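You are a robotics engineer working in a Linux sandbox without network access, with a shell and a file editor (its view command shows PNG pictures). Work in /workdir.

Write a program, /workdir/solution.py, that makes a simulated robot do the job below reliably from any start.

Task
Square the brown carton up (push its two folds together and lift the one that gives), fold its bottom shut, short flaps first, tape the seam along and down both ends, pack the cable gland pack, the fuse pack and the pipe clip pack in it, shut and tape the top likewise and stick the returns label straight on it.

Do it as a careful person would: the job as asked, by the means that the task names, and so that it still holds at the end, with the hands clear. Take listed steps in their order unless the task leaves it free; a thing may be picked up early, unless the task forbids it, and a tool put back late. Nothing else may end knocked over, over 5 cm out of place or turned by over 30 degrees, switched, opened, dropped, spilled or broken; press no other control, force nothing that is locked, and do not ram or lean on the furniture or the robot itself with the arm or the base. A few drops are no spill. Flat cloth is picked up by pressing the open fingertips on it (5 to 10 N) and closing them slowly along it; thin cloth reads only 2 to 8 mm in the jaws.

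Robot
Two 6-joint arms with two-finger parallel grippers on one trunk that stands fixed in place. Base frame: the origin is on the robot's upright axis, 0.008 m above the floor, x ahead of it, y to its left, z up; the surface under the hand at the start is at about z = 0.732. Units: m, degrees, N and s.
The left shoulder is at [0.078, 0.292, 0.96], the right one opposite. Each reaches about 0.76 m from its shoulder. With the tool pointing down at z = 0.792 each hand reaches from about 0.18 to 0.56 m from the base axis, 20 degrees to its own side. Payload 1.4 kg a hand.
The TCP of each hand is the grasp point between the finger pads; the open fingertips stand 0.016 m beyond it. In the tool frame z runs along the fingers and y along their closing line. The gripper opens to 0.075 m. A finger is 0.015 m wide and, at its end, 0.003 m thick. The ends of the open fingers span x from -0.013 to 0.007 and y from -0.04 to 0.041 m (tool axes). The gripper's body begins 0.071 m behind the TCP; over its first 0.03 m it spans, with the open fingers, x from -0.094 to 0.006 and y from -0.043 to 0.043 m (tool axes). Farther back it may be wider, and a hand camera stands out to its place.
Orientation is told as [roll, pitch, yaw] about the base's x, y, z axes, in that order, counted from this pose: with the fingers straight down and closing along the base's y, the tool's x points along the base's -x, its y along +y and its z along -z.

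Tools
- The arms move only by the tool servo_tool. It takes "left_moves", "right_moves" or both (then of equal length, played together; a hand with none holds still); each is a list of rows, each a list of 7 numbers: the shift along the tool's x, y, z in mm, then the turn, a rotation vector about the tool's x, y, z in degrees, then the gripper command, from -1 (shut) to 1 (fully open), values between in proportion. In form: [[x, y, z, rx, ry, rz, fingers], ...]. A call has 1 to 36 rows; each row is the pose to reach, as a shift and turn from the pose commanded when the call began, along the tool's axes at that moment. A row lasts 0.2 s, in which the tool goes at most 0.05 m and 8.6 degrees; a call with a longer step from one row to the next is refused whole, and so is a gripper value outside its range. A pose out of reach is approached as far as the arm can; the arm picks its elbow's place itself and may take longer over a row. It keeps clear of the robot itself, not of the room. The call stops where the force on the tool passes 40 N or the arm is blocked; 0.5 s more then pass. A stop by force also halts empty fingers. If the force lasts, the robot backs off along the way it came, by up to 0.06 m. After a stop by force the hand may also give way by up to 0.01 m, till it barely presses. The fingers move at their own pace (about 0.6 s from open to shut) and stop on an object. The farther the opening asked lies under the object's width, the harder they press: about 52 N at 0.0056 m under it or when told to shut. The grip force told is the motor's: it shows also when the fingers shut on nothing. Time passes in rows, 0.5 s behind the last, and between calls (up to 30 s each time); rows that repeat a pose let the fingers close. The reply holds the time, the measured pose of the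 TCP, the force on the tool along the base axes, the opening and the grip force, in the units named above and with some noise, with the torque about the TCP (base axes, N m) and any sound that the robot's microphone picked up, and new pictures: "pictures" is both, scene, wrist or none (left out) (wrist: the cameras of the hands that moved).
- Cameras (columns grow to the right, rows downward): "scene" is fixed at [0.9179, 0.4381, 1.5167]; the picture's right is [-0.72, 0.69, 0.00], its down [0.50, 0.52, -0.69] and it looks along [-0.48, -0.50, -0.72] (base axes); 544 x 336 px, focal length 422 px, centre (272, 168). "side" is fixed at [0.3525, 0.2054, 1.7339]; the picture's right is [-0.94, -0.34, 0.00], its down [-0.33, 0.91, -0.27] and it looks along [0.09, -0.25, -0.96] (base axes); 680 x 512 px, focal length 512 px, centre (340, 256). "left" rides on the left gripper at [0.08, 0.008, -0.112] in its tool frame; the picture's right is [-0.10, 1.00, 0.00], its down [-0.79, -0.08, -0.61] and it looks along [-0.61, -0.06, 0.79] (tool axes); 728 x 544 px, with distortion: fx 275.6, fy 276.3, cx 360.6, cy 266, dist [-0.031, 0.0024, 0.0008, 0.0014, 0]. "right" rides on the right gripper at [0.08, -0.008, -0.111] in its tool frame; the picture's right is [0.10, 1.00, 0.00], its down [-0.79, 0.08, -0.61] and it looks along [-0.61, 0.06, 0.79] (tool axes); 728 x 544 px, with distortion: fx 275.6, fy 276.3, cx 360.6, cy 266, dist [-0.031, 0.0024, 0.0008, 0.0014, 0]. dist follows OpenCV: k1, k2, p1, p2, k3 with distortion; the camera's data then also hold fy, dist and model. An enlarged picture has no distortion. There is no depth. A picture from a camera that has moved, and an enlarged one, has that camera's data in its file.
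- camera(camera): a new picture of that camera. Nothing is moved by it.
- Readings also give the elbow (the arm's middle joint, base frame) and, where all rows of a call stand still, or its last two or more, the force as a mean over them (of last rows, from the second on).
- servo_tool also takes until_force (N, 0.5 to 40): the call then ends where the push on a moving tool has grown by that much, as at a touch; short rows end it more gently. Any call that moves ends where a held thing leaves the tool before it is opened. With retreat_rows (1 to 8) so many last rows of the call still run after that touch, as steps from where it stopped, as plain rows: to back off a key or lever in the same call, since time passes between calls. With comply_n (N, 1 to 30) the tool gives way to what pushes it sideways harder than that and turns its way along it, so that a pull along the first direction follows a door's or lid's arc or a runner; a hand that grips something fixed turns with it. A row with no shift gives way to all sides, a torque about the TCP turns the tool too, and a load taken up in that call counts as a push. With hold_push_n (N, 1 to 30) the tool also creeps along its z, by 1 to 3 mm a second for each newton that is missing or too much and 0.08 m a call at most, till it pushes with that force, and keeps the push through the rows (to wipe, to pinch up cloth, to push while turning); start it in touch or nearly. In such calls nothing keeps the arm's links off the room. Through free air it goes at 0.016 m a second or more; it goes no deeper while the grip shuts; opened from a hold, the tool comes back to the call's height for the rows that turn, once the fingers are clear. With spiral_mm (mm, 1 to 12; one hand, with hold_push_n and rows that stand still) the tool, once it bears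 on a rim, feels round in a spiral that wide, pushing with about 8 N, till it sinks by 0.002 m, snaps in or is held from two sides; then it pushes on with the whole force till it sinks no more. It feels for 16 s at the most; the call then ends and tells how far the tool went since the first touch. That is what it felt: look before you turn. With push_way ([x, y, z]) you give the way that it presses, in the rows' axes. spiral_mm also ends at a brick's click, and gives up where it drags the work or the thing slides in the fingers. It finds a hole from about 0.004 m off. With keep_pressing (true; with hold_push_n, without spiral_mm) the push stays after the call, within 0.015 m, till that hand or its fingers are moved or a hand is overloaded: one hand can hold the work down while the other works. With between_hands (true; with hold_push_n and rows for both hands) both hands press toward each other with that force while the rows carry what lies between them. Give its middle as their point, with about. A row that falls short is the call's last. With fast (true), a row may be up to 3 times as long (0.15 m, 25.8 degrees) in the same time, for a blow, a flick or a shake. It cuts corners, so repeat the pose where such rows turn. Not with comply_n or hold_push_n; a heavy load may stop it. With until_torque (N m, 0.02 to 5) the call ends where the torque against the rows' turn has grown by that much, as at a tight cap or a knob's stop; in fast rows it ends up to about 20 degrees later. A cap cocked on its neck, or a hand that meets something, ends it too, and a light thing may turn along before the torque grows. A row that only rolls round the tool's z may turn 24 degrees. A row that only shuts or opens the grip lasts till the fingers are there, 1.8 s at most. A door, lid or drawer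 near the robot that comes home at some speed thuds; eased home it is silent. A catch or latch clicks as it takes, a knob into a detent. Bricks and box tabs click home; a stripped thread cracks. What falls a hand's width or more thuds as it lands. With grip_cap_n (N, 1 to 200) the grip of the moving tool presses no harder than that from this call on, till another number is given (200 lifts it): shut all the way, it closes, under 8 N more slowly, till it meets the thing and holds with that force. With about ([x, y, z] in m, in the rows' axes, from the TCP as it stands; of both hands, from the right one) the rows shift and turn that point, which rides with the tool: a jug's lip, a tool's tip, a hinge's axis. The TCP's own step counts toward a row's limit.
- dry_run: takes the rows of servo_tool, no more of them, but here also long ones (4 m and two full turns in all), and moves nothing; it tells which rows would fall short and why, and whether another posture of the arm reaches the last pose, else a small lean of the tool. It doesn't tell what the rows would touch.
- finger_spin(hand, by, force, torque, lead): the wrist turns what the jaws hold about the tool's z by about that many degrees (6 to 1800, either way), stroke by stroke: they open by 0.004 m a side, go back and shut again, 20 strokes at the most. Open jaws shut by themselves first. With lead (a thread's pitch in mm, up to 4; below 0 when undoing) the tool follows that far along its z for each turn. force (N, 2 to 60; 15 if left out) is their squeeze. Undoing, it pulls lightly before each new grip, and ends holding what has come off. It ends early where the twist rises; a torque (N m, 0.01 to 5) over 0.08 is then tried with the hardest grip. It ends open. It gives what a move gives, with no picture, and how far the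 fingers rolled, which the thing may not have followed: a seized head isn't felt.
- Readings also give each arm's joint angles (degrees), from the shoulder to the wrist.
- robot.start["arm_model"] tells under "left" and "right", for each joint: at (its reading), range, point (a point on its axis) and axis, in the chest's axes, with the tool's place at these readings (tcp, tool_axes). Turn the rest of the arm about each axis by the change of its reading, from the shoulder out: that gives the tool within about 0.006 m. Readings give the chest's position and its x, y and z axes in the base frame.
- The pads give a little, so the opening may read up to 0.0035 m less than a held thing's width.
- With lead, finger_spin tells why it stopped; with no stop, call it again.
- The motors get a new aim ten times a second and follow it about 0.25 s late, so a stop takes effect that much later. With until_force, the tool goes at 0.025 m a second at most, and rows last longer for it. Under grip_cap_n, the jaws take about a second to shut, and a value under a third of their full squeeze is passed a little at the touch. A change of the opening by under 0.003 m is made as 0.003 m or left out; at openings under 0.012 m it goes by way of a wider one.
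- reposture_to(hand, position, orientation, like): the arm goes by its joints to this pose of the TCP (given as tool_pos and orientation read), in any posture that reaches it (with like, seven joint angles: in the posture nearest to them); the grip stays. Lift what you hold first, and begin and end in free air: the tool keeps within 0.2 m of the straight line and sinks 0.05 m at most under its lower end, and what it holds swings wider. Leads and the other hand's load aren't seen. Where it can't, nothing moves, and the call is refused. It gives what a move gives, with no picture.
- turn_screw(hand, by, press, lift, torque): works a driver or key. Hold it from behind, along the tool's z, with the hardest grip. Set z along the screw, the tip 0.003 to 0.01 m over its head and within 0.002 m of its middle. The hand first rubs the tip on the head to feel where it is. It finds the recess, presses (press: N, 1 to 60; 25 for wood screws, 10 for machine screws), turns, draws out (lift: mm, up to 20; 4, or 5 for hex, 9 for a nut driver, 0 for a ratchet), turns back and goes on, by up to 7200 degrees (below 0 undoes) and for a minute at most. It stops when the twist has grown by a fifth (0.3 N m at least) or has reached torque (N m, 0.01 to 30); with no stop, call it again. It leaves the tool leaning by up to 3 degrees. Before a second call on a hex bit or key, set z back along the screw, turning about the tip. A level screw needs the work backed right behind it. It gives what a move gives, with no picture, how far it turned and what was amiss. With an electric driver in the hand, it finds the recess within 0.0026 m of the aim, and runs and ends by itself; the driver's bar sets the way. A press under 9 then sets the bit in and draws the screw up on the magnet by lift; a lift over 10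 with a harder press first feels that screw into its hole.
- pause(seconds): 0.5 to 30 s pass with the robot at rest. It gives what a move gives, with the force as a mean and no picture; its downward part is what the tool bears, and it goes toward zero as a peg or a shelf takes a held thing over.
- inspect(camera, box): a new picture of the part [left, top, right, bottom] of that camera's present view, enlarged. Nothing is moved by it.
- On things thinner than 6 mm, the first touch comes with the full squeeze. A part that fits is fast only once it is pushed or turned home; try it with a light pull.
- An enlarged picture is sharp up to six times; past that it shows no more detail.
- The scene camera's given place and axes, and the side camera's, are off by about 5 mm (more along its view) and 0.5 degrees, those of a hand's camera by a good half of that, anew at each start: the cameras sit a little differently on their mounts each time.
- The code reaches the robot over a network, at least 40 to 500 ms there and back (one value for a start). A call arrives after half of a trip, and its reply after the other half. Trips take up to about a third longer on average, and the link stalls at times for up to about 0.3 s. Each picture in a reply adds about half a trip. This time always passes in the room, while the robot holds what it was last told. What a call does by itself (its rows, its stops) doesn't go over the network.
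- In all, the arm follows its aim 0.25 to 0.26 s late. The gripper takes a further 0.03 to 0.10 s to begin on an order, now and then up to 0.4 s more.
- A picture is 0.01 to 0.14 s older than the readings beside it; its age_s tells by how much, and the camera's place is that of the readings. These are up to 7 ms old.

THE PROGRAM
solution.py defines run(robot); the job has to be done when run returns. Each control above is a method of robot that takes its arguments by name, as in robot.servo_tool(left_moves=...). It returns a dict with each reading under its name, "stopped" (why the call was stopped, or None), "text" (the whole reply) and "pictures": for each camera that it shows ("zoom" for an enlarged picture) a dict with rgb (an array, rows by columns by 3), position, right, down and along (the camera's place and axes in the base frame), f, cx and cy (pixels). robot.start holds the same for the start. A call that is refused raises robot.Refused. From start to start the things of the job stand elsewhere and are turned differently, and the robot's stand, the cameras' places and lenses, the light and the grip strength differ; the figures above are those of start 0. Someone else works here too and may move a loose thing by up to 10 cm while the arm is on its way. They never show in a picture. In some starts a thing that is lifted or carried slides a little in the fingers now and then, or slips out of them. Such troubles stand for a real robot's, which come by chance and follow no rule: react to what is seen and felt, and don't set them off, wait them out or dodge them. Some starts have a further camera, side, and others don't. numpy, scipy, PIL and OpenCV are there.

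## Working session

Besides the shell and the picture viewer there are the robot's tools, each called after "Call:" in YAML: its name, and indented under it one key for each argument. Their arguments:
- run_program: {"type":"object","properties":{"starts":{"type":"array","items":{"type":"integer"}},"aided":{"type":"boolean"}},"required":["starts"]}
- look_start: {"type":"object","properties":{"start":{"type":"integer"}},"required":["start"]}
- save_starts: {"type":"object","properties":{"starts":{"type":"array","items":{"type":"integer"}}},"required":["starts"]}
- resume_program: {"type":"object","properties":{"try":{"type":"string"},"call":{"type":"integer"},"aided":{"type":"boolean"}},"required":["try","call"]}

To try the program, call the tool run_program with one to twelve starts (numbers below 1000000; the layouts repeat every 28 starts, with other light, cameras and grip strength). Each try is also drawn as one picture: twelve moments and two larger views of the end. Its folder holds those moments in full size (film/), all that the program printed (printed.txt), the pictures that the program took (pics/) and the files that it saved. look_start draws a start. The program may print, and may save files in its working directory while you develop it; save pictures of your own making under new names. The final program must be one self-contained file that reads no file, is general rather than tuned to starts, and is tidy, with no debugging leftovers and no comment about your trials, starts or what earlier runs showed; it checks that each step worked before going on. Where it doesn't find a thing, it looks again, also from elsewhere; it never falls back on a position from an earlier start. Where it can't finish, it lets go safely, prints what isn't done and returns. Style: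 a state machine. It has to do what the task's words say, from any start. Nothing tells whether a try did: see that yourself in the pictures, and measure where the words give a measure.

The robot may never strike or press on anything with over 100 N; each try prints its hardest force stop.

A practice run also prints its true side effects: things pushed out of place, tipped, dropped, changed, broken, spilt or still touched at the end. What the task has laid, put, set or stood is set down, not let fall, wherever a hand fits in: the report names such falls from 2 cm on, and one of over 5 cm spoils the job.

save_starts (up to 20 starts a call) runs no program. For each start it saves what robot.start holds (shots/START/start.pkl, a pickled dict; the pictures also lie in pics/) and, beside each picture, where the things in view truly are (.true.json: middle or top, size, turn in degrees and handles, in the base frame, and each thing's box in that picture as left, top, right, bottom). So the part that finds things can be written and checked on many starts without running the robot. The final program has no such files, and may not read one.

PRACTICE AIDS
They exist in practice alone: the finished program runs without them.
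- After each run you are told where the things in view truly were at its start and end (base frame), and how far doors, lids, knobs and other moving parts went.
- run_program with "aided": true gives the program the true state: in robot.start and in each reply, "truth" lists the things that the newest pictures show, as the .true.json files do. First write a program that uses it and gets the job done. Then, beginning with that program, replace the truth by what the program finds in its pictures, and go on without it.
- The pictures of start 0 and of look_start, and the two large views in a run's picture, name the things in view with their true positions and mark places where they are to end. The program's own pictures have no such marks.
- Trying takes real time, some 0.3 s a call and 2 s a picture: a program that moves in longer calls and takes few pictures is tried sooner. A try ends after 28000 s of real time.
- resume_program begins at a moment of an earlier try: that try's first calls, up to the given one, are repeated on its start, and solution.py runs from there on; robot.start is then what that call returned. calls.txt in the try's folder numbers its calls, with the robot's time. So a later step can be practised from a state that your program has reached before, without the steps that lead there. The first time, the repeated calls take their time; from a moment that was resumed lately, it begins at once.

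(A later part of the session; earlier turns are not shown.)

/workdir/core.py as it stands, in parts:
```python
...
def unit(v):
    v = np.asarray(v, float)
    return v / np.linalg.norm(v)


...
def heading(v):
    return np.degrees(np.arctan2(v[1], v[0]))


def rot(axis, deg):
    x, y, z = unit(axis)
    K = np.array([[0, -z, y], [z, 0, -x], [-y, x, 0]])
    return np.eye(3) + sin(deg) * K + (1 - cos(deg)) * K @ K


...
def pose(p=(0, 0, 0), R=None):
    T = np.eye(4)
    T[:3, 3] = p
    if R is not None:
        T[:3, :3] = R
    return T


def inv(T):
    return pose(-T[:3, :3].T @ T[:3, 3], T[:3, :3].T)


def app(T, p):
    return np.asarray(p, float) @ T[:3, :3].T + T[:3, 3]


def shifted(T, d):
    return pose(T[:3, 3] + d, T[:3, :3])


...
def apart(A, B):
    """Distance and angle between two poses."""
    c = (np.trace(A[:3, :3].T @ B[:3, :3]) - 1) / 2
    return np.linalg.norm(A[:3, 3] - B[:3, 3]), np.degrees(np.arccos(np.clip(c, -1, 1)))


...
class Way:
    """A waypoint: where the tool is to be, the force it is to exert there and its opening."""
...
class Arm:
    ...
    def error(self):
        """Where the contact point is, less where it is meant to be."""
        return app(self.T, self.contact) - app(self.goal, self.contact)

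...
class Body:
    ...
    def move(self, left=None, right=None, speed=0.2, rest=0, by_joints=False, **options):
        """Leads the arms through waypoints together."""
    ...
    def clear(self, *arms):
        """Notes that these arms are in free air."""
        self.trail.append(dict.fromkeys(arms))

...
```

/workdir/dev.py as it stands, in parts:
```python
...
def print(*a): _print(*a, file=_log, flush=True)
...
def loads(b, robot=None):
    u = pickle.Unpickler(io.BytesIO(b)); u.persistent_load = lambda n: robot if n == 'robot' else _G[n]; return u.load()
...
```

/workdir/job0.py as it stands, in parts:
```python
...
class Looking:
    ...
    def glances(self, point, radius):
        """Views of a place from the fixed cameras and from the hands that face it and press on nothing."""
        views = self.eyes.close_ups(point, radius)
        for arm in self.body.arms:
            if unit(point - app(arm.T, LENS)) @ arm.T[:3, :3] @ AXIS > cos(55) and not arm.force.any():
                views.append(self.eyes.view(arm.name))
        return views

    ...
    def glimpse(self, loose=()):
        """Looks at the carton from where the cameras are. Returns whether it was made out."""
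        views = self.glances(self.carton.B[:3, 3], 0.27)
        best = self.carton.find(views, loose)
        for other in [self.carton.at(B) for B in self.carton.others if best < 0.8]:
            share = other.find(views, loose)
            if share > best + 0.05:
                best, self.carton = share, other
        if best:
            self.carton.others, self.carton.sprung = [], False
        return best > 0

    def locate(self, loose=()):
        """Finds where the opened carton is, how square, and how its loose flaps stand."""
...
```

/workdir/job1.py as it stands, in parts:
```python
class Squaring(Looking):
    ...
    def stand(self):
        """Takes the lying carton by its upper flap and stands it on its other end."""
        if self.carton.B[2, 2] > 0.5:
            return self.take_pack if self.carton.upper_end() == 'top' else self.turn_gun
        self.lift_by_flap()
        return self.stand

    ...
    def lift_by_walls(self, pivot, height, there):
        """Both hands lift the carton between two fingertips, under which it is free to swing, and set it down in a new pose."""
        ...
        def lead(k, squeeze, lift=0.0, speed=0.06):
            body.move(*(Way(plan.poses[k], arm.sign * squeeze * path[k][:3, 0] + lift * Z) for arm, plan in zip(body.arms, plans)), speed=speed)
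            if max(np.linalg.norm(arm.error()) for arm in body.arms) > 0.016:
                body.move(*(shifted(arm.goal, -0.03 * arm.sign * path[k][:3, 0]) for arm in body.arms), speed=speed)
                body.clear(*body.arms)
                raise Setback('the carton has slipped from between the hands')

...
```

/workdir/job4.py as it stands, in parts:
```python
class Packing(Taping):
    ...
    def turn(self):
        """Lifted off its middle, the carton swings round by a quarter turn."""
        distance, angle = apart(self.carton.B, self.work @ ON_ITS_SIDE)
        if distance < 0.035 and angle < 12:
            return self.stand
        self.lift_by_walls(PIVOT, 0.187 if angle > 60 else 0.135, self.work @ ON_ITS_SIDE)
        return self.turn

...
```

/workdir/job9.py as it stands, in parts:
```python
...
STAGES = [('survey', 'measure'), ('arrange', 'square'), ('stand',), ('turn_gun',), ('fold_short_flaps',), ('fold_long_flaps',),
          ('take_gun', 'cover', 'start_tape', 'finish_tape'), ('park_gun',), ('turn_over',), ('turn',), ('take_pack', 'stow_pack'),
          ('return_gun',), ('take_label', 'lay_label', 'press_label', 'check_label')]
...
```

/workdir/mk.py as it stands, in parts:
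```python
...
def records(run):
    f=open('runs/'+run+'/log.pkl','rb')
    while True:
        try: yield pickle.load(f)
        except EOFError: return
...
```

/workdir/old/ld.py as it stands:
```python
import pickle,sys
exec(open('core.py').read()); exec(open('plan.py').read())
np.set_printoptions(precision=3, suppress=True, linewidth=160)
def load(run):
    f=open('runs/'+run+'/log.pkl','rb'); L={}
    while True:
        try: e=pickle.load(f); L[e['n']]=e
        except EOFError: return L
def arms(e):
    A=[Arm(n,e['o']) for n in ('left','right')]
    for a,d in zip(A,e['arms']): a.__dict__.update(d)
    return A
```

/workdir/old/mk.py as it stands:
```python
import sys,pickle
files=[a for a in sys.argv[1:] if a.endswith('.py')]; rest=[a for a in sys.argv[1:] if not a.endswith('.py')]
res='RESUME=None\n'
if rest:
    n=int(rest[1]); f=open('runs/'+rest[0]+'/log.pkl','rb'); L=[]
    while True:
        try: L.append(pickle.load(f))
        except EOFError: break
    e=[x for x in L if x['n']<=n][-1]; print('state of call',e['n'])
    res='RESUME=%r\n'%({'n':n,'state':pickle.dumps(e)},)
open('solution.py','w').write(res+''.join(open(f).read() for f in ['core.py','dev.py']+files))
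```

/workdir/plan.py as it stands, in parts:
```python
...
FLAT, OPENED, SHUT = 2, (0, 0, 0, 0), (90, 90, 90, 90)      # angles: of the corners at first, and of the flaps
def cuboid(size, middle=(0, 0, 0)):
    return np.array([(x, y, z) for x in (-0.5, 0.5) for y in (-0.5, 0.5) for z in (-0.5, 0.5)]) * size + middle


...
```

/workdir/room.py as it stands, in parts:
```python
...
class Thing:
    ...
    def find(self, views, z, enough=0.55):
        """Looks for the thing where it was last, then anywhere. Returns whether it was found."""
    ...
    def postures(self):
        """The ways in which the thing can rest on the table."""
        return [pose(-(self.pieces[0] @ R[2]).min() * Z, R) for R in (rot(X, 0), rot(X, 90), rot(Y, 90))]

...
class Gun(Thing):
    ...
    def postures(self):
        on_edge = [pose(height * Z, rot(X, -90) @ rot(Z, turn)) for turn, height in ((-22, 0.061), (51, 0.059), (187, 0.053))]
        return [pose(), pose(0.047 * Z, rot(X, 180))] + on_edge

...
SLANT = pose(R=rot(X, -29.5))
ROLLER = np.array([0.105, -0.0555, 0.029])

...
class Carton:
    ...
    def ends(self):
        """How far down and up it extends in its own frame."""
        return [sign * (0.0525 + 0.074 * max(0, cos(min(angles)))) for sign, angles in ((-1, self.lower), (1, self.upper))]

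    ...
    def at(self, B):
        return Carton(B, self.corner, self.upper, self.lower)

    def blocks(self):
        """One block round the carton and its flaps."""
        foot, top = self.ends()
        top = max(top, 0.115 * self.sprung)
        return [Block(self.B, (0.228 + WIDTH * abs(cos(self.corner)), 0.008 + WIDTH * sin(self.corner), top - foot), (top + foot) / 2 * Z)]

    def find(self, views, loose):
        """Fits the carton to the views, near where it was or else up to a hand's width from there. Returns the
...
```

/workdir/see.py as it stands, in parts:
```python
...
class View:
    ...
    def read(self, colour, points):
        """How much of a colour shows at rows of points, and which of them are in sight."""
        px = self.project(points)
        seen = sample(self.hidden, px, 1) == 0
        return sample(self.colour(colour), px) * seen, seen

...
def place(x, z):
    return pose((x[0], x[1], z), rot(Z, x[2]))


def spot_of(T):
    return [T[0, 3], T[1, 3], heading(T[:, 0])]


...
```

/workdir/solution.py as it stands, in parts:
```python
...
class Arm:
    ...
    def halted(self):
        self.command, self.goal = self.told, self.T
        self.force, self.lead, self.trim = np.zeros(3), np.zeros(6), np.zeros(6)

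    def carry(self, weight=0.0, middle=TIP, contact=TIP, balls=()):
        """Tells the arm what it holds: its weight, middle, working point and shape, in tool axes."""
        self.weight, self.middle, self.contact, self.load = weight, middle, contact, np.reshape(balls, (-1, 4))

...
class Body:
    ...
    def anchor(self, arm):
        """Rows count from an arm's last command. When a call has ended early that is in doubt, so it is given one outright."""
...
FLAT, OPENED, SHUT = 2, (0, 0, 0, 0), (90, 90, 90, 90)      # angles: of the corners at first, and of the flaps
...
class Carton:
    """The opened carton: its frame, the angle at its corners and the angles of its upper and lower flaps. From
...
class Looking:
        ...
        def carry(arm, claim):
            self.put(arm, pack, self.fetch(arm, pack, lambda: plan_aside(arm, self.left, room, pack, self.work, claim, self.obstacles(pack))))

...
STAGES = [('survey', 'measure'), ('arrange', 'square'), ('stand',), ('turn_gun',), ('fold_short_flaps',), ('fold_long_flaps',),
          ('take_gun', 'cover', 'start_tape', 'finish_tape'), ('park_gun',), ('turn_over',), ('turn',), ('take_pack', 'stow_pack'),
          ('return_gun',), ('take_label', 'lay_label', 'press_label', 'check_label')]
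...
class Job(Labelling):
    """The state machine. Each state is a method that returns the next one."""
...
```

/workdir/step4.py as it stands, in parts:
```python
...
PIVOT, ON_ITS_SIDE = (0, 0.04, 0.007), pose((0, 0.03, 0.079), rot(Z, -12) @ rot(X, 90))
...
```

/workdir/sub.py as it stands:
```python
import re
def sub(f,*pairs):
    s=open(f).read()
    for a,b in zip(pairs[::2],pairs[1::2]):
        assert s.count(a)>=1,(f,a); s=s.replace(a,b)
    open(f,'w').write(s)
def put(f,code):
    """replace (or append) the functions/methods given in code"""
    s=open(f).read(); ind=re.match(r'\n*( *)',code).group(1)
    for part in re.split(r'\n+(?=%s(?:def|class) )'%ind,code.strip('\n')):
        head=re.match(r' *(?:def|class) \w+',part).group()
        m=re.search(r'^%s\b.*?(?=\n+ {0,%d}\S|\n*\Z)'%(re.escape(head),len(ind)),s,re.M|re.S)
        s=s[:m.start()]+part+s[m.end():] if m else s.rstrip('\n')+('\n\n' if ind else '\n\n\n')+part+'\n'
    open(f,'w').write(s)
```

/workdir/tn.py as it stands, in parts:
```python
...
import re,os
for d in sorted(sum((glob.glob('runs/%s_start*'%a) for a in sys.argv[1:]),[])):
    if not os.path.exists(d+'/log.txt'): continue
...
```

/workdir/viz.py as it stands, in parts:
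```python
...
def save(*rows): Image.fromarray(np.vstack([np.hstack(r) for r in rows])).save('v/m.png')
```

```bash
cd /workdir && cat > mt.py <<'EOF'
import sys
from PIL import Image, ImageDraw
def mt(files, w=330, cols=4, out='v/m.png'):
    ims=[Image.open(f).convert('RGB') for f in files]; h=int(w*0.8)
    S=Image.new('RGB',(w*cols,h*((len(ims)+cols-1)//cols)))
    for k,(im,f) in enumerate(zip(ims,files)):
        im.thumbnail((w,h)); ImageDraw.Draw(im).text((3,3),f.split('/')[-1],fill='red'); S.paste(im,(k%cols*w,k//cols*h))
    S.save(out)
if __name__=='__main__': mt(sys.argv[1:])
EOF
python3 mt.py runs/147_start416/pics/{421,427,450,470}_zoom.png runs/147_start417/pics/{470,492,514,534}_zoom.png runs/147_start416/pics/{430_left,472_left}.png runs/147_start417/pics/{494_left,495_right}.png
```

```text
(no output)
```

View /workdir/v/m.png

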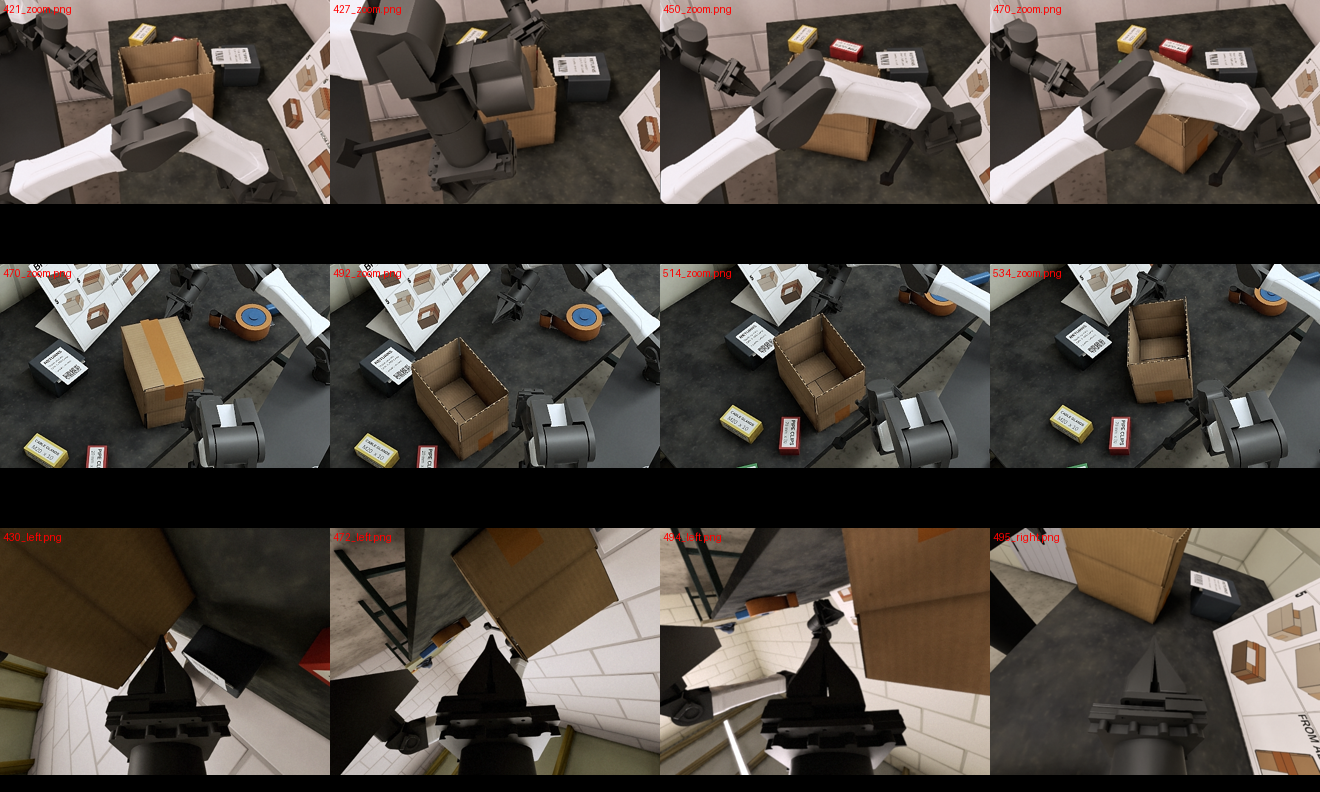

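```bash
cd /workdir && cat job3.py && grep -n "orange" -B6 -A8 step3.py job5.py step5.py | head -60
```

```text
class Taping(Folding):
    """Taping the seam of whichever end is up."""

    def turn_gun(self):
        """The wrist cannot take the gun in the working hold as it lies, so it is first laid down turned."""
        gun = self.room.gun
        self.park = self.fetch(self.right, gun, lambda: plan_park(self.right, self.room, self.work))
        self.home = gun.T if self.home is None else self.home
        self.put(self.right, gun, self.park)
        return self.fold_short_flaps

    def take_gun(self):
        gun, holds = self.room.gun, Holds(WORKING_HOLD[None], WORKING_HOLD[None], 0)

        def planner():
            return plan_carry(self.right, gun, holds, gun.T[None], self.obstacles(gun))

        self.centre((1, 3))
        try:
            planner()
        except Setback:
            self.turn_gun()
        self.fetch(self.right, gun, planner)
        return self.cover

    def cover(self):
        """The left hand shuts both long flaps and stays on them."""
        body, arm, gun, B = self.body, self.left, self.room.gun, self.locate((1, 3))
        R = plan_cover(arm, B, self.room.around(), gun_balls(self.right, gun, B, [(SEAM[2], ON_TOP, -35)])[:1]).poses[0, :3, :3]
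        body.travel(arm, shifted(covering(B, R, 45).T, 0.05 * Z), self.obstacles(), OPEN)
        if self.moved():
            return self.cover
        body.go(arm, covering(B, R, 40), speed=0.08)
        body.settle(arm, tries=1)
        force = 0
        for angle in (52, 60, 68, 76, 84, 90):
            body.go(arm, covering(B, R, angle, force + 2.5), speed=0.06, rest=1)
            force = min(20, arm.resistance(-Z))
        body.go(arm, covering(B, R, 90, 24), speed=0.06, rest=1)
        if not -0.035 < arm.error()[2] < 0.004:
            raise Setback('the long flaps do not shut')
        self.carton.upper = SHUT
        self.glimpse()
        return self.start_tape

    def roll(self, stations, pitch, force=0.0, toward=None):
        """Leads the roller through stations (x, z) of the carton's frame, pressing toward a direction of that frame.
        If the left hand is on the carton it pushes against that. Returns whether tape was heard to come off the roll."""
        B, (left, right), heard = self.carton.B, self.body.arms, ''
        normals = [] if toward is None else [B[:3, :3] @ toward]
        push = force * sum(normals, 0 * Z)
        brace = Way(left.goal, [*(-0.7 * push[:2]), left.force[2]]) if left.force.any() else None
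        for x, z in stations:
            right.correct(normals)
            self.body.move(brace, Way(gun_at(B, x, z, pitch) @ self.room.gun.held, push), speed=0.03)
            heard += self.body.heard
            if right.gap < 0.01:
                self.check_hold(right, self.room.gun)
            if np.linalg.norm(right.error()) > 0.025:
                raise Setback('the roller is off the seam')
        self.torn |= 'snap' in heard
        return 'rip' in heard

    def stick(self, stations, pitch, toward):
        """Rolls the tape on. Where none comes off the roll, the gun is swung a little to either side and pressed harder."""
        gun, missed, ahead = self.room.gun, 0, unit(np.subtract(stations[1], stations[0]))

        def swing(station, angle):
            eased = self.roll([station], pitch, 0, toward)
            gun.held = gun.held @ pose(R=rot(Y, angle))
            gun.burden(self.right, gun.held)
            return self.roll([station], pitch, 0, toward) or eased

        for station in stations:
            for angle, lead, force in RUBS:
                if angle and swing(station, angle) or self.roll([station + lead * ahead], pitch, force, toward):
                    missed = 0
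                    break
            else:
                missed += 1
            if missed > 1:
                raise Setback('the tape does not stick')

    def start_tape(self):
        """Tapes up the right end and as far along the seam as the left hand leaves room. The roller tells if the carton gives way."""
        self.body.travel(self.right, gun_at(self.carton.B, 0.16, LEG[0], -35) @ self.room.gun.held, self.obstacles())
        self.check_hold(self.right, self.room.gun)
        foot, self.torn = LEG[0] - 0.003, False
        self.roll([(0.14, foot), (0.134, foot)], -35)
        self.stick([(ON_WALL, z) for z in (foot, *LEG[1:])], -35, -X)
        self.roll([(ON_WALL, 0.043)], -35, 3, -X)
        self.carton.B = self.carton.B @ pose(min(0, self.right.error() @ self.carton.B[:3, 0] + 0.004) * X)
        self.roll([(ON_WALL, 0.05)], -35, 1.5, -X)
        self.roll([(0.128, 0.06), (0.127, 0.069), (0.118, 0.072), (0.102, 0.069)], -35)
        self.stick([(x, ON_TOP) for x in SEAM[:3]], -35, -Z)
        self.withdraw(self.left)
        return self.finish_tape

    def finish_tape(self):
        """Tapes the rest of the seam and down the left end, and draws the gun away until the tape parts."""
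        body, (left, right), gun, B = self.body, self.body.arms, self.room.gun, self.locate()
        self.stick([(x, ON_TOP) for x in SEAM[3:]], -18, -Z)
        self.roll([(-0.103, ON_TOP)], -18, 3, -Z)
        self.roll([(-0.108, ON_TOP)], -18, 1.5, -Z)
        self.roll([(-0.114, 0.07)], -12)
        self.roll([(-0.126, 0.069)], -4)
        self.roll([(-0.133, 0.06), (-0.133, 0.042)], 5)
        steady, force = plan_steady(body.arms, gun, B, self.room.around(), 0.008 * self.setbacks['finish_tape'])
        body.travel(left, backed(steady, 0.03), self.obstacles(), 0)
        body.go(left, [steady, Way(steady, -force / 2 * Z), Way(steady, -force * Z)], speed=0.04)
        begun = self.roll([(-ON_WALL, LEG[2])], 5, 2, X)
        self.stick([(-ON_WALL, z) for z in LEG[1 if begun else 2::-1]], 5, X)
        self.roll([(-ON_WALL, LEG[0]), (-0.135, LEG[0])], 5)
        self.withdraw(left)
        self.roll([(-0.15, LEG[0])], 5)
        body.go(right, plan_cut(right, gun, B, self.obstacles(), left).poses[-1], speed=0.04)
        if 'snap' not in body.heard:
            raise Setback('the tape has not parted')
        if self.torn and self.setbacks['finish_tape'] < 2:
            raise Setback('the tape has torn on the way')
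        self.done.add('tape the ' + self.carton.upper_end())
        return self.park_gun

    def park_gun(self):
        if self.room.gun.held is not None:
            self.put(self.right, self.room.gun, self.park)
        return self.return_gun if self.carton.upper_end() == 'top' else self.turn_over

    def return_gun(self):
        gun = self.room.gun
        self.put(self.right, gun, self.fetch(self.right, gun, lambda: plan_return(self.right, gun, self.home, self.obstacles(gun))))
        distance, angle = apart(*(T @ pose(gun.middle) for T in (gun.T, self.home)))
        if distance > 0.04 or angle > 25:
            return self.return_gun
        self.done.add('put the tape gun back')
        return self.take_label
```

```bash
cd /workdir && grep -n "orange" core.py plan.py see.py room.py step?.py job?.py | cut -c1-200; grep -n "^LEG\|^SEAM\|ON_WALL.*=" step3.py; cat ld.py | cut -c1-220; grep -n "others" job?.py room.py | cut -c1-170
```

```text
see.py:74:                    'orange': lambda: strong * ramp(r - b, 0.2, 1.4),
5:ON_WALL, ON_TOP = 0.1255, 0.064                             # the roller's axis in the carton's frame
6:LEG, SEAM = (0.006, 0.023, 0.041), np.linspace(0.104, -0.101, 12)     # where it presses the tape on
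import mk,sys,glob
exec(compile(mk.source()+open('dev.py').read(),'solution.py','exec')); print=_print
def load(run,kind): return [(n,loads(b)) for k,n,b in mk.records(run) if k==kind]
def state(run,name,k=0): return [e for n,e in load(run,'state') if e['state']==name][k]
def draw(v,*shapes,w=None):
    im=(v.rgb*(1-0.4*v.hidden[...,None]*[0,1,0])).clip(0,255).astype('u1')[...,::-1].copy()
    for pieces,c in zip(shapes,[(0,255,0),(0,0,255),(255,0,255)]*9):
        for p in v.project(v.outline(pieces,0.006)[0]): cv2.circle(im,(int(p[0]+.5),int(p[1]+.5)),1,c,-1)
    return im
def sheet(ims,cols,w):
    h=w*3//4; o=[]
    for i in ims:
        k=min(w/i.shape[1],h/i.shape[0]); i=cv2.resize(i,None,fx=k,fy=k,interpolation=cv2.INTER_AREA)[:h,:w]; c=np.zeros((h,w,3),'u1'); c[:i.shape[0],:i.shape[1]]=i; o.append(c)
    o+=[o[0]*0]*(-len(o)%cols); cv2.imwrite('v/m.png',np.vstack([np.hstack(o[i:i+cols]) for i in range(0,len(o),cols)]))
def true_pose(name,T):
    t=T[{'carton':'brown carton','tape gun':'blue tape gun'}.get(name,name)]; R=rot(Z,t['yaw'])
    p=np.array(t['centre'])+R@{'carton':[.075,0,0],'tape gun':[.038,.003,0],'leaflet':[0,-.0965,0]}.get(name,[0,0,0]); p[2]=T['fuse pack']['foot_top_z'][0]
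    return pose(p,R)
def exact(T):
    ref={'':(0,0),' left wall':(-.035,0),' back wall':(.15,0),' right wall':(.185,0)}
    for e,s in (('top',1),('bottom',-1)): ref.update({' front %s flap'%e:(0,s*.088),' back %s flap'%e:(.15,s*.088),' left %s flap'%e:(-.035,s*.0845),' right %s flap'%e:(.185,s*.0845)})
    a=np.array([(*v,0) for k,v in ref.items() if 'brown carton'+k in T])-[.075,0,0]; b=np.array([T['brown carton'+k]['centre'] for k in ref if 'brown carton'+k in T])
    r=least_squares(lambda x:(app(place(x,0),a)-b)[:,:2].ravel(),[*b.mean(0)[:2],T['brown carton']['yaw']]); return np.r_[r.x,T['brown carton']['centre'][2]-.002]
def fits(run,*ns,w=400,cols=4):
    V={n:e['view'] for n,e in [(n,loads(b)) for k,n,b in mk.records(run) if k=='view' and any(m-5<=n<=m for m in ns)]}
    sheet([draw(V[k],e['pieces']) for n,e in load(run,'fit') if n in ns for k in e['views']],cols,w)
def arms_at(run,m): return [loads(b)['arms'] for k,n,b in mk.records(run) if k in('move','view') and n==m][0]
def pics(run,*ns): return [loads(b)['view'].rgb.clip(0,255).astype('u1')[...,::-1] for k,n,b in mk.records(run.replace('_','_start')) if k=='view' and n in ns]
def vw(run,n): return [loads(b) for k,m,b in mk.records(run.replace('_','_start')) if k=='view' and m==n][0]
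job0.py:147:        for other in [self.carton.at(B) for B in self.carton.others if best < 0.8]:
job0.py:152:            self.carton.others, self.carton.sprung = [], False
job1.py:120:        carton.others = [standing, carton.B]
job1.py:152:        carton.others = [there, path[3] @ inv(path[2]) @ carton.B]
room.py:215:        self.others, self.sprung = [], False
```

```bash
cd /workdir && python3 - <<'EOF'
from sub import *
sub('room.py','''    def blocks(self):
        """One block round the carton and its flaps."""''','''    def postures(self, T):
        """The four ways in which it can rest at a place of the table with its seam level."""
        corners = cuboid((0, 0.158, np.ptp(self.ends())))
        return [T @ pose(-(corners @ R[2]).min() * Z, R) @ pose(-np.mean(self.ends()) * Z) for R in (rot(X, 90 * k) for k in range(4))]

    def agreement(self, views):
        """Its outline is much the same in all postures. Whether the bottom's tape shows where it should tells them apart."""
        contrasts = []
        for view, (out, strip) in product(views, TAPE_STRIPS):
            orange, seen = view.read('orange', app(self.B, [strip + y * Y for y in (-0.048, 0, 0.048)]))
            if unit(app(inv(self.B), view.T[:3, 3]) - strip.mean(0)) @ out > 0.25:
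                contrasts += list((orange[1] - orange[::2].max(0))[seen.all(0)])
        return contrasts

    def blocks(self):
        """One block round the carton and its flaps."""''',
'''ROLLER = np.array''','''TAPE_STRIPS = [(out, np.linspace(0.114 * out - 0.041 * Z, 0.114 * out - 0.017 * Z, 6)) for out in (X, -X)]
TAPE_STRIPS.append((-Z, np.linspace((-0.09, 0, -0.054), (0.09, 0, -0.054), 12)))
ROLLER = np.array''')
EOF
cat > t4.py <<'EOF'
exec(open('ld.py').read())
import os
for d in sorted(sum((glob.glob('runs/%s_start*'%a) for a in sys.argv[1:]),[])):
    if not os.path.exists(d+'/log.pkl'): continue
    R=list(mk.records(d[5:])); seen=set(); last=None
    for k,n,b in R:
        if k=='fit':
            e=loads(b)
            if len(e['pieces'])==12: last=e['views']
        if k=='state':
            e=loads(b); j=e['job']; s=e['state']
            if s in('turn','stand','take_pack') and j.carton.lower==SHUT and s not in seen:
                seen.add(s); views=[loads(b2)['view'] for k2,n2,b2 in R if k2=='view' and n2 in last]
                c=j.carton; mid=app(c.B,np.mean(c.ends())*Z); out=[]
                for B in c.postures(place([mid[0]+.03,mid[1]+.04,heading(c.B[:,0])+8],j.room.z)):
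                    o=c.at(B); sh=o.find(views,()); a=o.agreement(views)
                    out.append('%s%.2f %+.2f(%d)'%('*' if apart(B,c.B)[1]<30 else ' ',sh,np.mean(a) if a else 0,len(a)))
                print(d[5:].replace('start',''),s[:5],len(views),' | '.join(out),flush=True)
EOF
(python3 t4.py 144 > v/a.txt 2>&1 & python3 t4.py 148 143 > v/b.txt 2>&1; wait); cat v/a.txt v/b.txt
```

```text
144_100 turn 3  0.77 -0.01(6) |  0.00 -0.17(6) | *0.89 +0.04(19) |  0.00 -0.01(17)
144_100 stand 4  0.00 -0.09(6) | *0.83 +0.52(18) |  0.00 -0.10(57) |  0.77 -0.05(40)
144_100 take_ 4 *0.87 +0.00(0) |  0.00 +0.00(0) |  0.76 -0.03(21) |  0.00 +0.00(23)
144_103 turn 3  0.72 -0.00(18) |  0.00 -0.04(18) | *0.79 +0.16(25) |  0.00 -0.10(18)
144_103 stand 4  0.00 +0.10(18) | *0.82 +0.43(18) |  0.00 -0.05(66) |  0.76 -0.02(29)
144_103 take_ 4 *0.79 +0.47(6) |  0.00 -0.00(6) |  0.74 -0.05(31) |  0.00 -0.15(24)
144_105 turn 3  0.75 -0.02(12) |  0.00 -0.06(12) | *0.91 +0.17(40) |  0.00 -0.14(24)
144_105 stand 4  0.00 +0.04(18) | *0.89 +0.49(18) |  0.00 -0.09(66) |  0.75 -0.04(30)
144_105 take_ 4 *0.86 +0.55(6) |  0.00 +0.00(6) |  0.81 -0.05(41) |  0.00 -0.22(30)
144_107 turn 3  0.67 -0.00(6) |  0.00 -0.11(6) | *0.83 +0.09(14) |  0.00 -0.01(18)
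144_107 stand 4  0.00 -0.11(12) | *0.86 +0.53(12) |  0.00 -0.03(51) |  0.77 -0.02(32)
144_107 take_ 4 *0.83 +0.00(0) |  0.00 +0.00(0) |  0.75 -0.07(24) |  0.00 +0.00(17)
144_108 turn 3  0.77 -0.01(6) |  0.00 -0.10(6) | *0.90 +0.08(18) |  0.00 -0.01(18)
144_108 stand 4  0.00 -0.06(6) | *0.86 +0.55(12) |  0.00 -0.04(45) |  0.78 -0.04(35)
144_108 take_ 4 *0.84 +0.00(0) |  0.00 +0.00(0) |  0.79 -0.16(25) |  0.00 -0.01(21)
144_95 turn 3  0.71 -0.00(6) |  0.00 -0.18(6) | *0.82 +0.06(19) |  0.00 +0.00(18)
144_95 stand 4  0.00 -0.08(6) | *0.80 +0.47(6) |  0.00 -0.08(42) |  0.74 -0.07(18)
144_95 take_ 4 *0.82 +0.00(0) |  0.00 +0.00(0) |  0.76 -0.17(20) |  0.00 -0.01(13)
144_96 turn 3  0.71 -0.02(18) |  0.00 +0.04(24) | *0.78 +0.00(32) |  0.00 -0.02(12)
144_96 stand 4  0.00 -0.08(18) | *0.80 +0.36(30) |  0.00 -0.04(66) |  0.76 -0.10(28)
144_96 take_ 4 *0.77 +0.56(6) |  0.00 +0.09(21) |  0.71 -0.07(18) |  0.00 -0.01(12)
144_97 turn 3  0.78 -0.03(12) |  0.00 -0.04(12) | *0.86 +0.26(24) |  0.00 -0.16(24)
144_97 stand 4  0.00 -0.10(12) | *0.86 +0.55(12) |  0.00 -0.09(60) |  0.77 -0.03(24)
144_97 take_ 4 *0.91 +0.60(6) |  0.00 +0.00(6) |  0.81 -0.15(39) |  0.00 -0.13(30)
148_410 turn 3  0.71 -0.02(6) |  0.00 -0.12(6) | *0.88 +0.07(14) |  0.61 -0.01(17)
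148_410 stand 4  0.00 -0.07(6) | *0.87 +0.62(12) |  0.00 -0.03(43) |  0.80 -0.03(31)
148_410 take_ 4 *0.89 +0.00(0) |  0.00 +0.00(0) |  0.81 -0.07(22) |  0.00 -0.01(17)
148_411 turn 3  0.81 +0.01(6) |  0.00 -0.11(18) | *0.88 -0.02(15) |  0.00 -0.00(16)
148_411 stand 4  0.00 -0.08(6) | *0.86 +0.48(24) |  0.00 -0.03(43) |  0.83 -0.03(31)
148_411 take_ 4 *0.87 +0.00(0) |  0.00 -0.14(12) |  0.75 -0.04(20) |  0.00 -0.00(19)
148_416 turn 3  0.71 +0.01(6) |  0.00 -0.13(6) | *0.88 +0.11(18) |  0.00 -0.01(18)
148_416 stand 4  0.00 -0.17(12) | *0.87 +0.55(12) |  0.00 -0.02(52) |  0.81 -0.05(31)
148_416 take_ 4 *0.78 +0.00(0) |  0.00 +0.00(0) |  0.75 -0.09(32) |  0.00 -0.02(20)
```

```bash
cd /workdir && python3 - <<'EOF'
from sub import *
sub('room.py','''        """Its outline is much the same in all postures. Whether the bottom's tape shows where it should tells them apart."""
        contrasts = []
        for view, (out, strip) in product(views, TAPE_STRIPS):
            orange, seen = view.read('orange', app(self.B, [strip + y * Y for y in (-0.048, 0, 0.048)]))
            if unit(app(inv(self.B), view.T[:3, 3]) - strip.mean(0)) @ out > 0.25:
                contrasts += list((orange[1] - orange[::2].max(0))[seen.all(0)])
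        return contrasts
''','''        """How well the bottom's tape shows where it should. The outline alone is much the same either way up."""
        contrasts = []
        for view, (out, strip) in product(views, TAPE_STRIPS):
            if self.lower == SHUT and unit(app(inv(self.B), view.T[:3, 3]) - strip.mean(0)) @ out > 0.25:
                orange, seen = view.read('orange', app(self.B, [strip + y * Y for y in (-0.048, 0, 0.048)]))
                contrasts += list((orange[1] - orange[::2].max(0))[seen.all(0)])
        return max(0, sum(contrasts)) / (len(contrasts) + 6)
''')
sub('job0.py','''        views = self.glances(self.carton.B[:3, 3], 0.27)
        best = self.carton.find(views, loose)
        for other in [self.carton.at(B) for B in self.carton.others if best < 0.8]:
            share = other.find(views, loose)
            if share > best + 0.05:
                best, self.carton = share, other
''','''        views, best = self.glances(self.carton.B[:3, 3], 0.27), 0
        for carton in [self.carton] + [self.carton.at(B) for B in self.carton.others]:
            share = carton.find(views, loose)
            score = share and share + carton.agreement(views)
            if score > best + 0.04:
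                best, self.carton = score, carton
''')
sub('job1.py','''            if max(np.linalg.norm(arm.error()) for arm in body.arms) > 0.016:
                body.move(*(shifted(arm.goal, -0.03 * arm.sign * path[k][:3, 0]) for arm in body.arms), speed=speed)
                body.clear(*body.arms)
                raise''','''            errors = np.array([arm.error() for arm in body.arms])
            if (errors[0] - errors[1]) @ axle > 0.024 or np.abs(errors).max() > 0.028:
                ends = [shifted(arm.goal, max(0, error[2]) * Z) for arm, error in zip(body.arms, errors)]
                for out, up in ((0, 0.005), (0.035, 0.01), (0.035, 0.06)):
                    body.move(*(shifted(T, up * Z - out * arm.sign * axle) for arm, T in zip(body.arms, ends)), speed=0.06)
                    body.clear(*body.arms)
                raise''',
'''            body.move(*(Way(plan.poses[k], arm.sign * squeeze * path[k][:3, 0] + lift * Z)''','''            axle = path[k][:3, 0]
            body.move(*(Way(plan.poses[k], arm.sign * squeeze * axle + lift * Z)''',
'''        if self.carton.B[2, 2] > 0.5:
            return self.take_pack''','''        if self.carton.others:
            self.locate()
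        if self.carton.B[2, 2] > 0.5:
            return self.take_pack''')
sub('job4.py','''        """Lifted off its middle, the carton swings round by a quarter turn."""
        distance, angle = apart(self.carton.B, self.work @ ON_ITS_SIDE)
        if distance < 0.035 and angle < 12:
            return self.stand
        self.lift_by_walls(PIVOT, 0.187 if angle > 60 else 0.135, self.work @ ON_ITS_SIDE)
''','''        """Lifted off its middle, the carton swings round by a quarter turn. If it has slipped, it may have rolled onto any side."""
        there = self.work @ ON_ITS_SIDE
        if self.carton.others:
            below = place(spot_of(there), self.room.z)
            self.carton.B, self.carton.others = there, [B for y in (-0.02, 0.12) for B in self.carton.postures(below @ pose(y * Y))]
            self.locate()
        distance, angle = apart(self.carton.B, there)
        if self.carton.B[2, 2] > 0.5 or distance < 0.035 and angle < 12:
            return self.stand
        self.lift_by_walls(PIVOT, 0.187 if angle > 60 else 0.135, there)
''')
EOF
python3 mk.py until=stow_pack 144_start105 turn
```

```text
resume 144_start105 367
```

Call:
resume_program:
  try: "144_start105"
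  call: 367
  aided: true

```text
start 105: the program ran to its end; ended at 668 s after 93 calls; force stops 0; side effects: pk glands is still touched; picture: runs/153_start105/film.png
truly, at the start (base frame, m): brown carton middle [0.396, -0.005, 0.733], turned -69.0 degrees; cable gland pack middle [0.306, 0.358, 0.752], turned -68.0 degrees; brown carton inside top [0.354, -0.021, 0.81], turned -69.0 degrees; fuse pack middle [0.484, 0.485, 0.742], turned -54.0 degrees; pipe clip pack middle [0.546, 0.209, 0.751], turned 132.0 degrees; returns label middle [0.544, 0.347, 0.807], turned -82.0 degrees; brown carton left bottom flap middle [0.304, -0.003, 0.74], turned to 0.0 degrees (shut 90.0, open 0.0); brown carton front bottom flap middle [0.313, -0.037, 0.733], turned to 0.0 degrees (shut 90.0, open 0.0); brown carton left wall middle [0.383, 0.028, 0.74], turned to 2.0 degrees (shut 90.0, open 0.0); brown carton back bottom flap middle [0.368, -0.177, 0.743], turned to 0.0 degrees (shut 90.0, open 0.0); brown carton left top flap middle [0.462, 0.058, 0.74], turned to 0.0 degrees (shut 90.0, open 0.0); brown carton back wall middle [0.45, -0.145, 0.743], turned to 178.0 degrees (shut 90.0, open 0.0); brown carton front top flap middle [0.479, 0.027, 0.733], turned to 0.0 degrees (shut 90.0, open 0.0); brown carton right bottom flap middle [0.384, -0.208, 0.736], turned to -0.0 degrees (shut 90.0, open 0.0); brown carton right wall middle [0.463, -0.178, 0.736], turned to 2.0 degrees (shut 90.0, open 0.0); brown carton back top flap middle [0.533, -0.113, 0.743], turned to 0.0 degrees (shut 90.0, open 0.0)
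truly, at the end (base frame, m): brown carton middle [0.502, -0.031, 0.784], turned -45.0 degrees; cable gland pack middle [0.307, 0.355, 0.771], turned -67.0 degrees; fuse pack middle [0.484, 0.485, 0.742], turned -54.0 degrees; pipe clip pack middle [0.546, 0.209, 0.751], turned 132.0 degrees; returns label middle [0.544, 0.347, 0.807], turned -82.0 degrees; brown carton back top flap middle [0.398, -0.143, 0.873], turned to 1.1 degrees (shut 90.0, open 0.0); label feeder middle [0.569, 0.351, 0.769], turned -82.0 degrees; brown carton right top flap middle [0.529, -0.166, 0.869], turned to 0.0 degrees (shut 90.0, open 0.0); brown carton back wall middle [0.398, -0.144, 0.784], turned to 92.6 degrees (shut 90.0, open 0.0); blue tape gun middle [0.428, -0.458, 0.761], turned 59.0 degrees; brown carton left top flap middle [0.371, -0.008, 0.869], turned to 0.0 degrees (shut 90.0, open 0.0); brown carton left wall middle [0.371, -0.008, 0.784], turned to 87.4 degrees (shut 90.0, open 0.0); brown carton right wall middle [0.529, -0.167, 0.784], turned to 87.4 degrees (shut 90.0, open 0.0); brown carton front top flap middle [0.503, -0.03, 0.873], turned to -1.5 degrees (shut 90.0, open 0.0); brown carton back bottom flap middle [0.425, -0.117, 0.734], turned to 90.2 degrees (shut 90.0, open 0.0); brown carton left bottom flap middle [0.399, -0.034, 0.737], turned to 89.9 degrees (shut 90.0, open 0.0)
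truly, parts that move: brown carton left bottom flap turns from 90 (shut) to 0 (open) degrees: 0 at the start, 0 to 90 on the way, 89.9 at the end; brown carton front bottom flap turns from 90 (shut) to 0 (open) degrees: 0 at the start, 0 to 90.3 on the way, 90.2 at the end; brown carton left wall turns from 90 (shut) to 0 (open) degrees: 2 at the start, 2 to 87.5 on the way, 87.4 at the end; brown carton back bottom flap turns from 90 (shut) to 0 (open) degrees: 0 at the start, 0 to 90.3 on the way, 90.2 at the end; brown carton left top flap turns from 90 (shut) to 0 (open) degrees: 0 at the start, 0 to 0 on the way, 0 at the end; brown carton back wall turns from 90 (shut) to 0 (open) degrees: 178 at the start, 92.6 to 178 on the way, 92.6 at the end; brown carton front top flap turns from 90 (shut) to 0 (open) degrees: 0 at the start, -8.6 to 1.8 on the way, -1.5 at the end; brown carton right bottom flap turns from 90 (shut) to 0 (open) degrees: -0 at the start, -0 to 90 on the way, 89.9 at the end
```

```bash
cd /workdir && cat > lt <<'EOF'
#!/bin/bash
# short log: lt RUN_NN [head]
sed 's/wall [0-9]* [^@]*@/@/; s/ g 0//g; s/\(carton [01]\.[0-9][0-9]\)[0-9]*/\1/' runs/${1/_/_start}/log.txt | grep -v " settle " | cut -c1-${W:-135} | head -${2:-70}
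EOF
chmod +x lt; ./lt 153_105 | grep -v " lead l.*t9[01]"
```

```text
= 367 turn_over 0s @389,-137,858 y-43 t90
= 367 turn 0s @389,-137,858 y-43 t90
  368 travel l 311,-9,852 e -1,2,-4 F -1,1,1 # @444,-84,858 y-43 t90 
  369 travel r 519,-199,866 e -0,4,5 F -0,-1,-0 # @444,-84,858 y-43 t90 
~ 373 carton 0.90 4 share 0.91 440,-82,863 y-43.6 c92 0,0,0,0 # @444,-84,858 y-43 t90
  380 lead l 371,-1,957 e 10,-13,34 F 1,-2,0 | r 470,-162,933 e -18,20,4 F -1,-0,2 # @360,-124,812 y-59 t178 
  381 lead l 359,13,963 e -2,1,0 F -1,1,1 | r 486,-179,939 e -2,3,1 F -0,-1,0 # @330,-132,810 y-58 t180 
  382 lead l 341,40,968 e -1,-1,1 F -4,5,3 | r 505,-210,943 e -2,1,0 F -0,-1,-0 # @329,-129,887 y-58 t180 
!reach 383 right [ -9.  52.  47.  90.  22. -61.]
  383 lead l 341,41,1018 e -1,-1,0 F -4,5,3 | r 516,-212,984 e 9,-0,-9 F -1,-1,1 # @329,-129,887 y-58 t180 
!SETBACK 383 the carton has slipped from between the hands ['turn:2483', 'lift_by_walls:2207', 'lead:2197']
turn: the carton has slipped from between the hands
!reach 384 right [ -9.  52.  44.  90.  22. -61.]
  384 come_away l 341,40,1018 e -1,-1,0 F -4,5,3 | r 518,-213,986 e 11,-1,-7 F -1,-1,0 # @329,-129,887 y-58 t180 
  385 travel l 308,299,1019 e 0,-1,-3 F -1,0,3 # @330,-132,810 y-58 t180 
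!reach 386 right [ -8.  45.  50.  90.  29. -54.]
  386 travel r 308,-300,1022 e 1,-0,0 F 0,-0,-0 # @329,-129,887 y-58 t180 
= 386 turn 27s @329,-129,887 y-58 t180
~ 390 carton 0.85 4 share 0.86 326,-129,815 y-58.2 c93 0,0,0,0 # @329,-129,887 y-58 t180
~ 390 carton 0.0 4 share 0.34 440,-75,789 y-58.0 c92 0,0,0,0 # @329,-129,887 y-58 t180
~ 390 carton 0.85 4 share 0.86 326,-129,815 y-58.2 c93 0,0,0,0 # @329,-129,887 y-58 t180
~ 390 carton 0.0 4 share 0.29 440,-75,863 y-58.0 c92 0,0,0,0 # @329,-129,887 y-58 t180
~ 390 carton 0.81 4 share 0.81 264,-167,815 y-58.0 c87 0,0,0,0 # @329,-129,887 y-58 t180
~ 390 carton 0.0 4 share 0.05 558,-1,789 y-58.0 c92 0,0,0,0 # @329,-129,887 y-58 t180
~ 390 carton 0.0 4 share 0.06 590,19,815 y-58.0 c92 0,0,0,0 # @329,-129,887 y-58 t180
~ 390 carton 0.0 4 share 0.05 558,-1,863 y-58.0 c92 0,0,0,0 # @329,-129,887 y-58 t180
~ 390 carton 0.0 4 share 0.06 527,-20,815 y-58.0 c92 0,0,0,0 # @329,-129,887 y-58 t180
  391 travel l 248,-14,855 e 2,-1,0 F -0,-1,0 # @330,-132,810 y-58 t180 
  392 travel r 398,-251,857 e -3,-1,-2 F -0,1,-1 # @329,-129,887 y-58 t180 
~ 396 carton 0.74 4 share 0.75 325,-128,815 y-58.1 c93 0,0,0,0 # @329,-129,887 y-58 t180
  398 lead l 260,-34,854 e 0,0,-1 F 0,-2,-0 | r 387,-230,858 e -0,-1,-1 F 0,1,-0 # @333,-134,810 y-59 t180 
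  399 lead l 260,-35,852 e 1,0,-3 F 2,-3,-0 | r 386,-229,858 e -1,-0,-1 F -2,4,0 # @334,-134,810 y-60 t180 
  400 lead l 262,-35,852 e 3,-0,-3 F 3,-6,0 | r 386,-229,858 e -1,0,-1 F -4,7,0 # @334,-134,810 y-61 t180 
  401 lead l 262,-35,855 e 3,-0,-3 F 3,-6,1 | r 386,-229,860 e -1,0,-2 F -4,6,1 # @336,-132,812 y-61 t178 
  402 lead l 386,24,859 e 3,-2,0 F 3,-4,1 | r 512,-167,865 e 1,1,3 F -3,6,0 # @456,-77,810 y-60 t180 
  403 lead l 385,26,869 e 2,0,-2 F 3,-5,1 | r 509,-168,875 e -2,1,-0 F -3,6,1 # @458,-74,820 y-61 t175 
  404 lead l 393,29,856 e 3,-1,1 F 2,-4,1 | r 517,-164,863 e -1,1,4 F -3,7,-0 # @462,-73,810 y-62 t180 
  405 lead l 392,29,855 e 3,-1,0 F 2,-2,1 | r 521,-164,861 e 2,0,2 F -2,3,-1 # @462,-73,810 y-62 t180 
  406 lead l 393,31,855 e 4,1,0 F 0,-1,0 | r 522,-165,861 e 4,-1,2 F -0,1,-1 # @462,-73,810 y-62 t180 
  407 lead l 375,50,852 e -2,-1,-3 F -2,3,-0 | r 530,-185,862 e -2,1,2 F -0,-0,0 # @462,-73,810 y-62 t180 
  408 travel l 308,300,1025 e 0,0,3 F -0,0,1 # @462,-73,810 y-62 t180 
  409 travel r 310,-300,1024 e 3,-0,2 F 0,-0,-2 # @461,-70,887 y-62 t180 
~ 413 carton 0.88 4 share 0.88 457,-70,815 y-61.9 c93 0,0,0,0 # @461,-70,887 y-62 t180
~ 413 carton 0.88 4 share 0.88 457,-70,815 y-61.9 c93 0,0,0,0 # @461,-70,887 y-62 t180
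~ 413 carton 0.88 4 share 0.88 457,-70,815 y-61.9 c93 0,0,0,0 # @461,-70,887 y-62 t180
= 413 turn 71s @461,-70,887 y-62 t180
= 413 stand 71s @461,-70,887 y-62 t180
  414 travel r 310,-300,1023 e 2,0,1 F 0,-0,-1 # @461,-70,887 y-62 t180 
  415 travel l 332,-148,888 e -2,0,-1 F 1,0,0 g 50 # @462,-73,810 y-62 t180 
~ 419 carton 0.83 4 share 0.84 457,-71,815 y-61.7 c93 0,0,0,0 # @462,-73,810 y-62 t180
  420 lift_by_flap l 376,-124,888 e -2,1,-6 F 1,-0,0 g 21 # @462,-73,810 y-62 t180 
  421 grip l 377,-125,902 e -0,-0,8 F 1,-0,-3 g 3 # @461,-75,812 y-61 t179 
  422 lift_by_flap l 502,-34,901 e -2,-1,-3 F -0,1,1 g 3 # @437,-89,802 y-46 t86 
  424 lift_by_flap l 508,-34,889 e 6,1,5 F 2,-2,-4 g 3 # @448,-86,787 y-45 t88 
  425 lift_by_flap l 509,-34,888 e 7,1,4 F 1,-1,-3 g 12 # @450,-88,784 y-45 t90 
  426 grip l 506,-32,885 e 5,3,1 F 1,-1,-2 g 50 # @450,-88,784 y-45 t90 
  427 lift_by_flap l 471,-1,935 e -1,-0,-2 F -1,1,3 g 50 # @450,-88,784 y-45 t90 
~ 431 carton 0.85 4 share 0.85 446,-83,789 y-44.9 c93 0,0,0,0 # @450,-88,784 y-45 t90
~ 431 carton 0.85 4 share 0.85 446,-83,789 y-44.9 c93 0,0,0,0 # @450,-88,784 y-45 t90
~ 431 carton 0.0 4 share 0.26 457,-71,815 y-61.7 c93 0,0,0,0 # @450,-88,784 y-45 t90
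= 431 stand 100s @450,-88,784 y-45 t90
= 431 take_pack 100s @450,-88,784 y-45 t90
~ 435 carton 0.84 4 share 0.85 446,-83,789 y-44.8 c93 0,0,0,0 # @450,-88,784 y-45 t90
  436 travel l 295,360,800 e -6,-3,-4 F -0,0,1 g 74 # @450,-88,784 y-45 t90 
  438 travel l 302,359,791 e -0,2,-2 F 1,-1,-4 g 74 # @450,-88,784 y-45 t90 
```

```bash
cd /workdir && cat > x3.py <<'EOF'
def exp(self):
    for a in self.body.arms: a.halted(); a.carry(); a.order=0; self.body.anchor(a)
    gun = self.room.gun; gun.held=None; gun.fallen=False; gun.T=self.park
    self.carton = Carton(self.work@pose(0.1265*Z, rot(X,180)), 90, OPENED, SHUT); self.carton.others=[self.work]
    return self.turn
Job.exp=exp; STAGES.append(('exp',))
EOF
sed -n '414,421p' runs/147_start416/calls.txt | cut -c1-90; python3 mk.py until=stow_pack 148_start416 turn_over as=exp x3.py; cp solution.py v/s416.py;  python3 mk.py until=stow_pack 148_start417 take_gun as=exp x3.py; cp solution.py v/s417.py; cp v/s416.py solution.py
```

```text
414 619.8 s servo_tool
415 620.7 s servo_tool
416 621.6 s servo_tool
417 623.7 s servo_tool
418 625.4 s servo_tool
419 626.3 s servo_tool
420 629.9 s servo_tool
421 630.8 s servo_tool
resume 148_start416 363
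resume 148_start417 251
```

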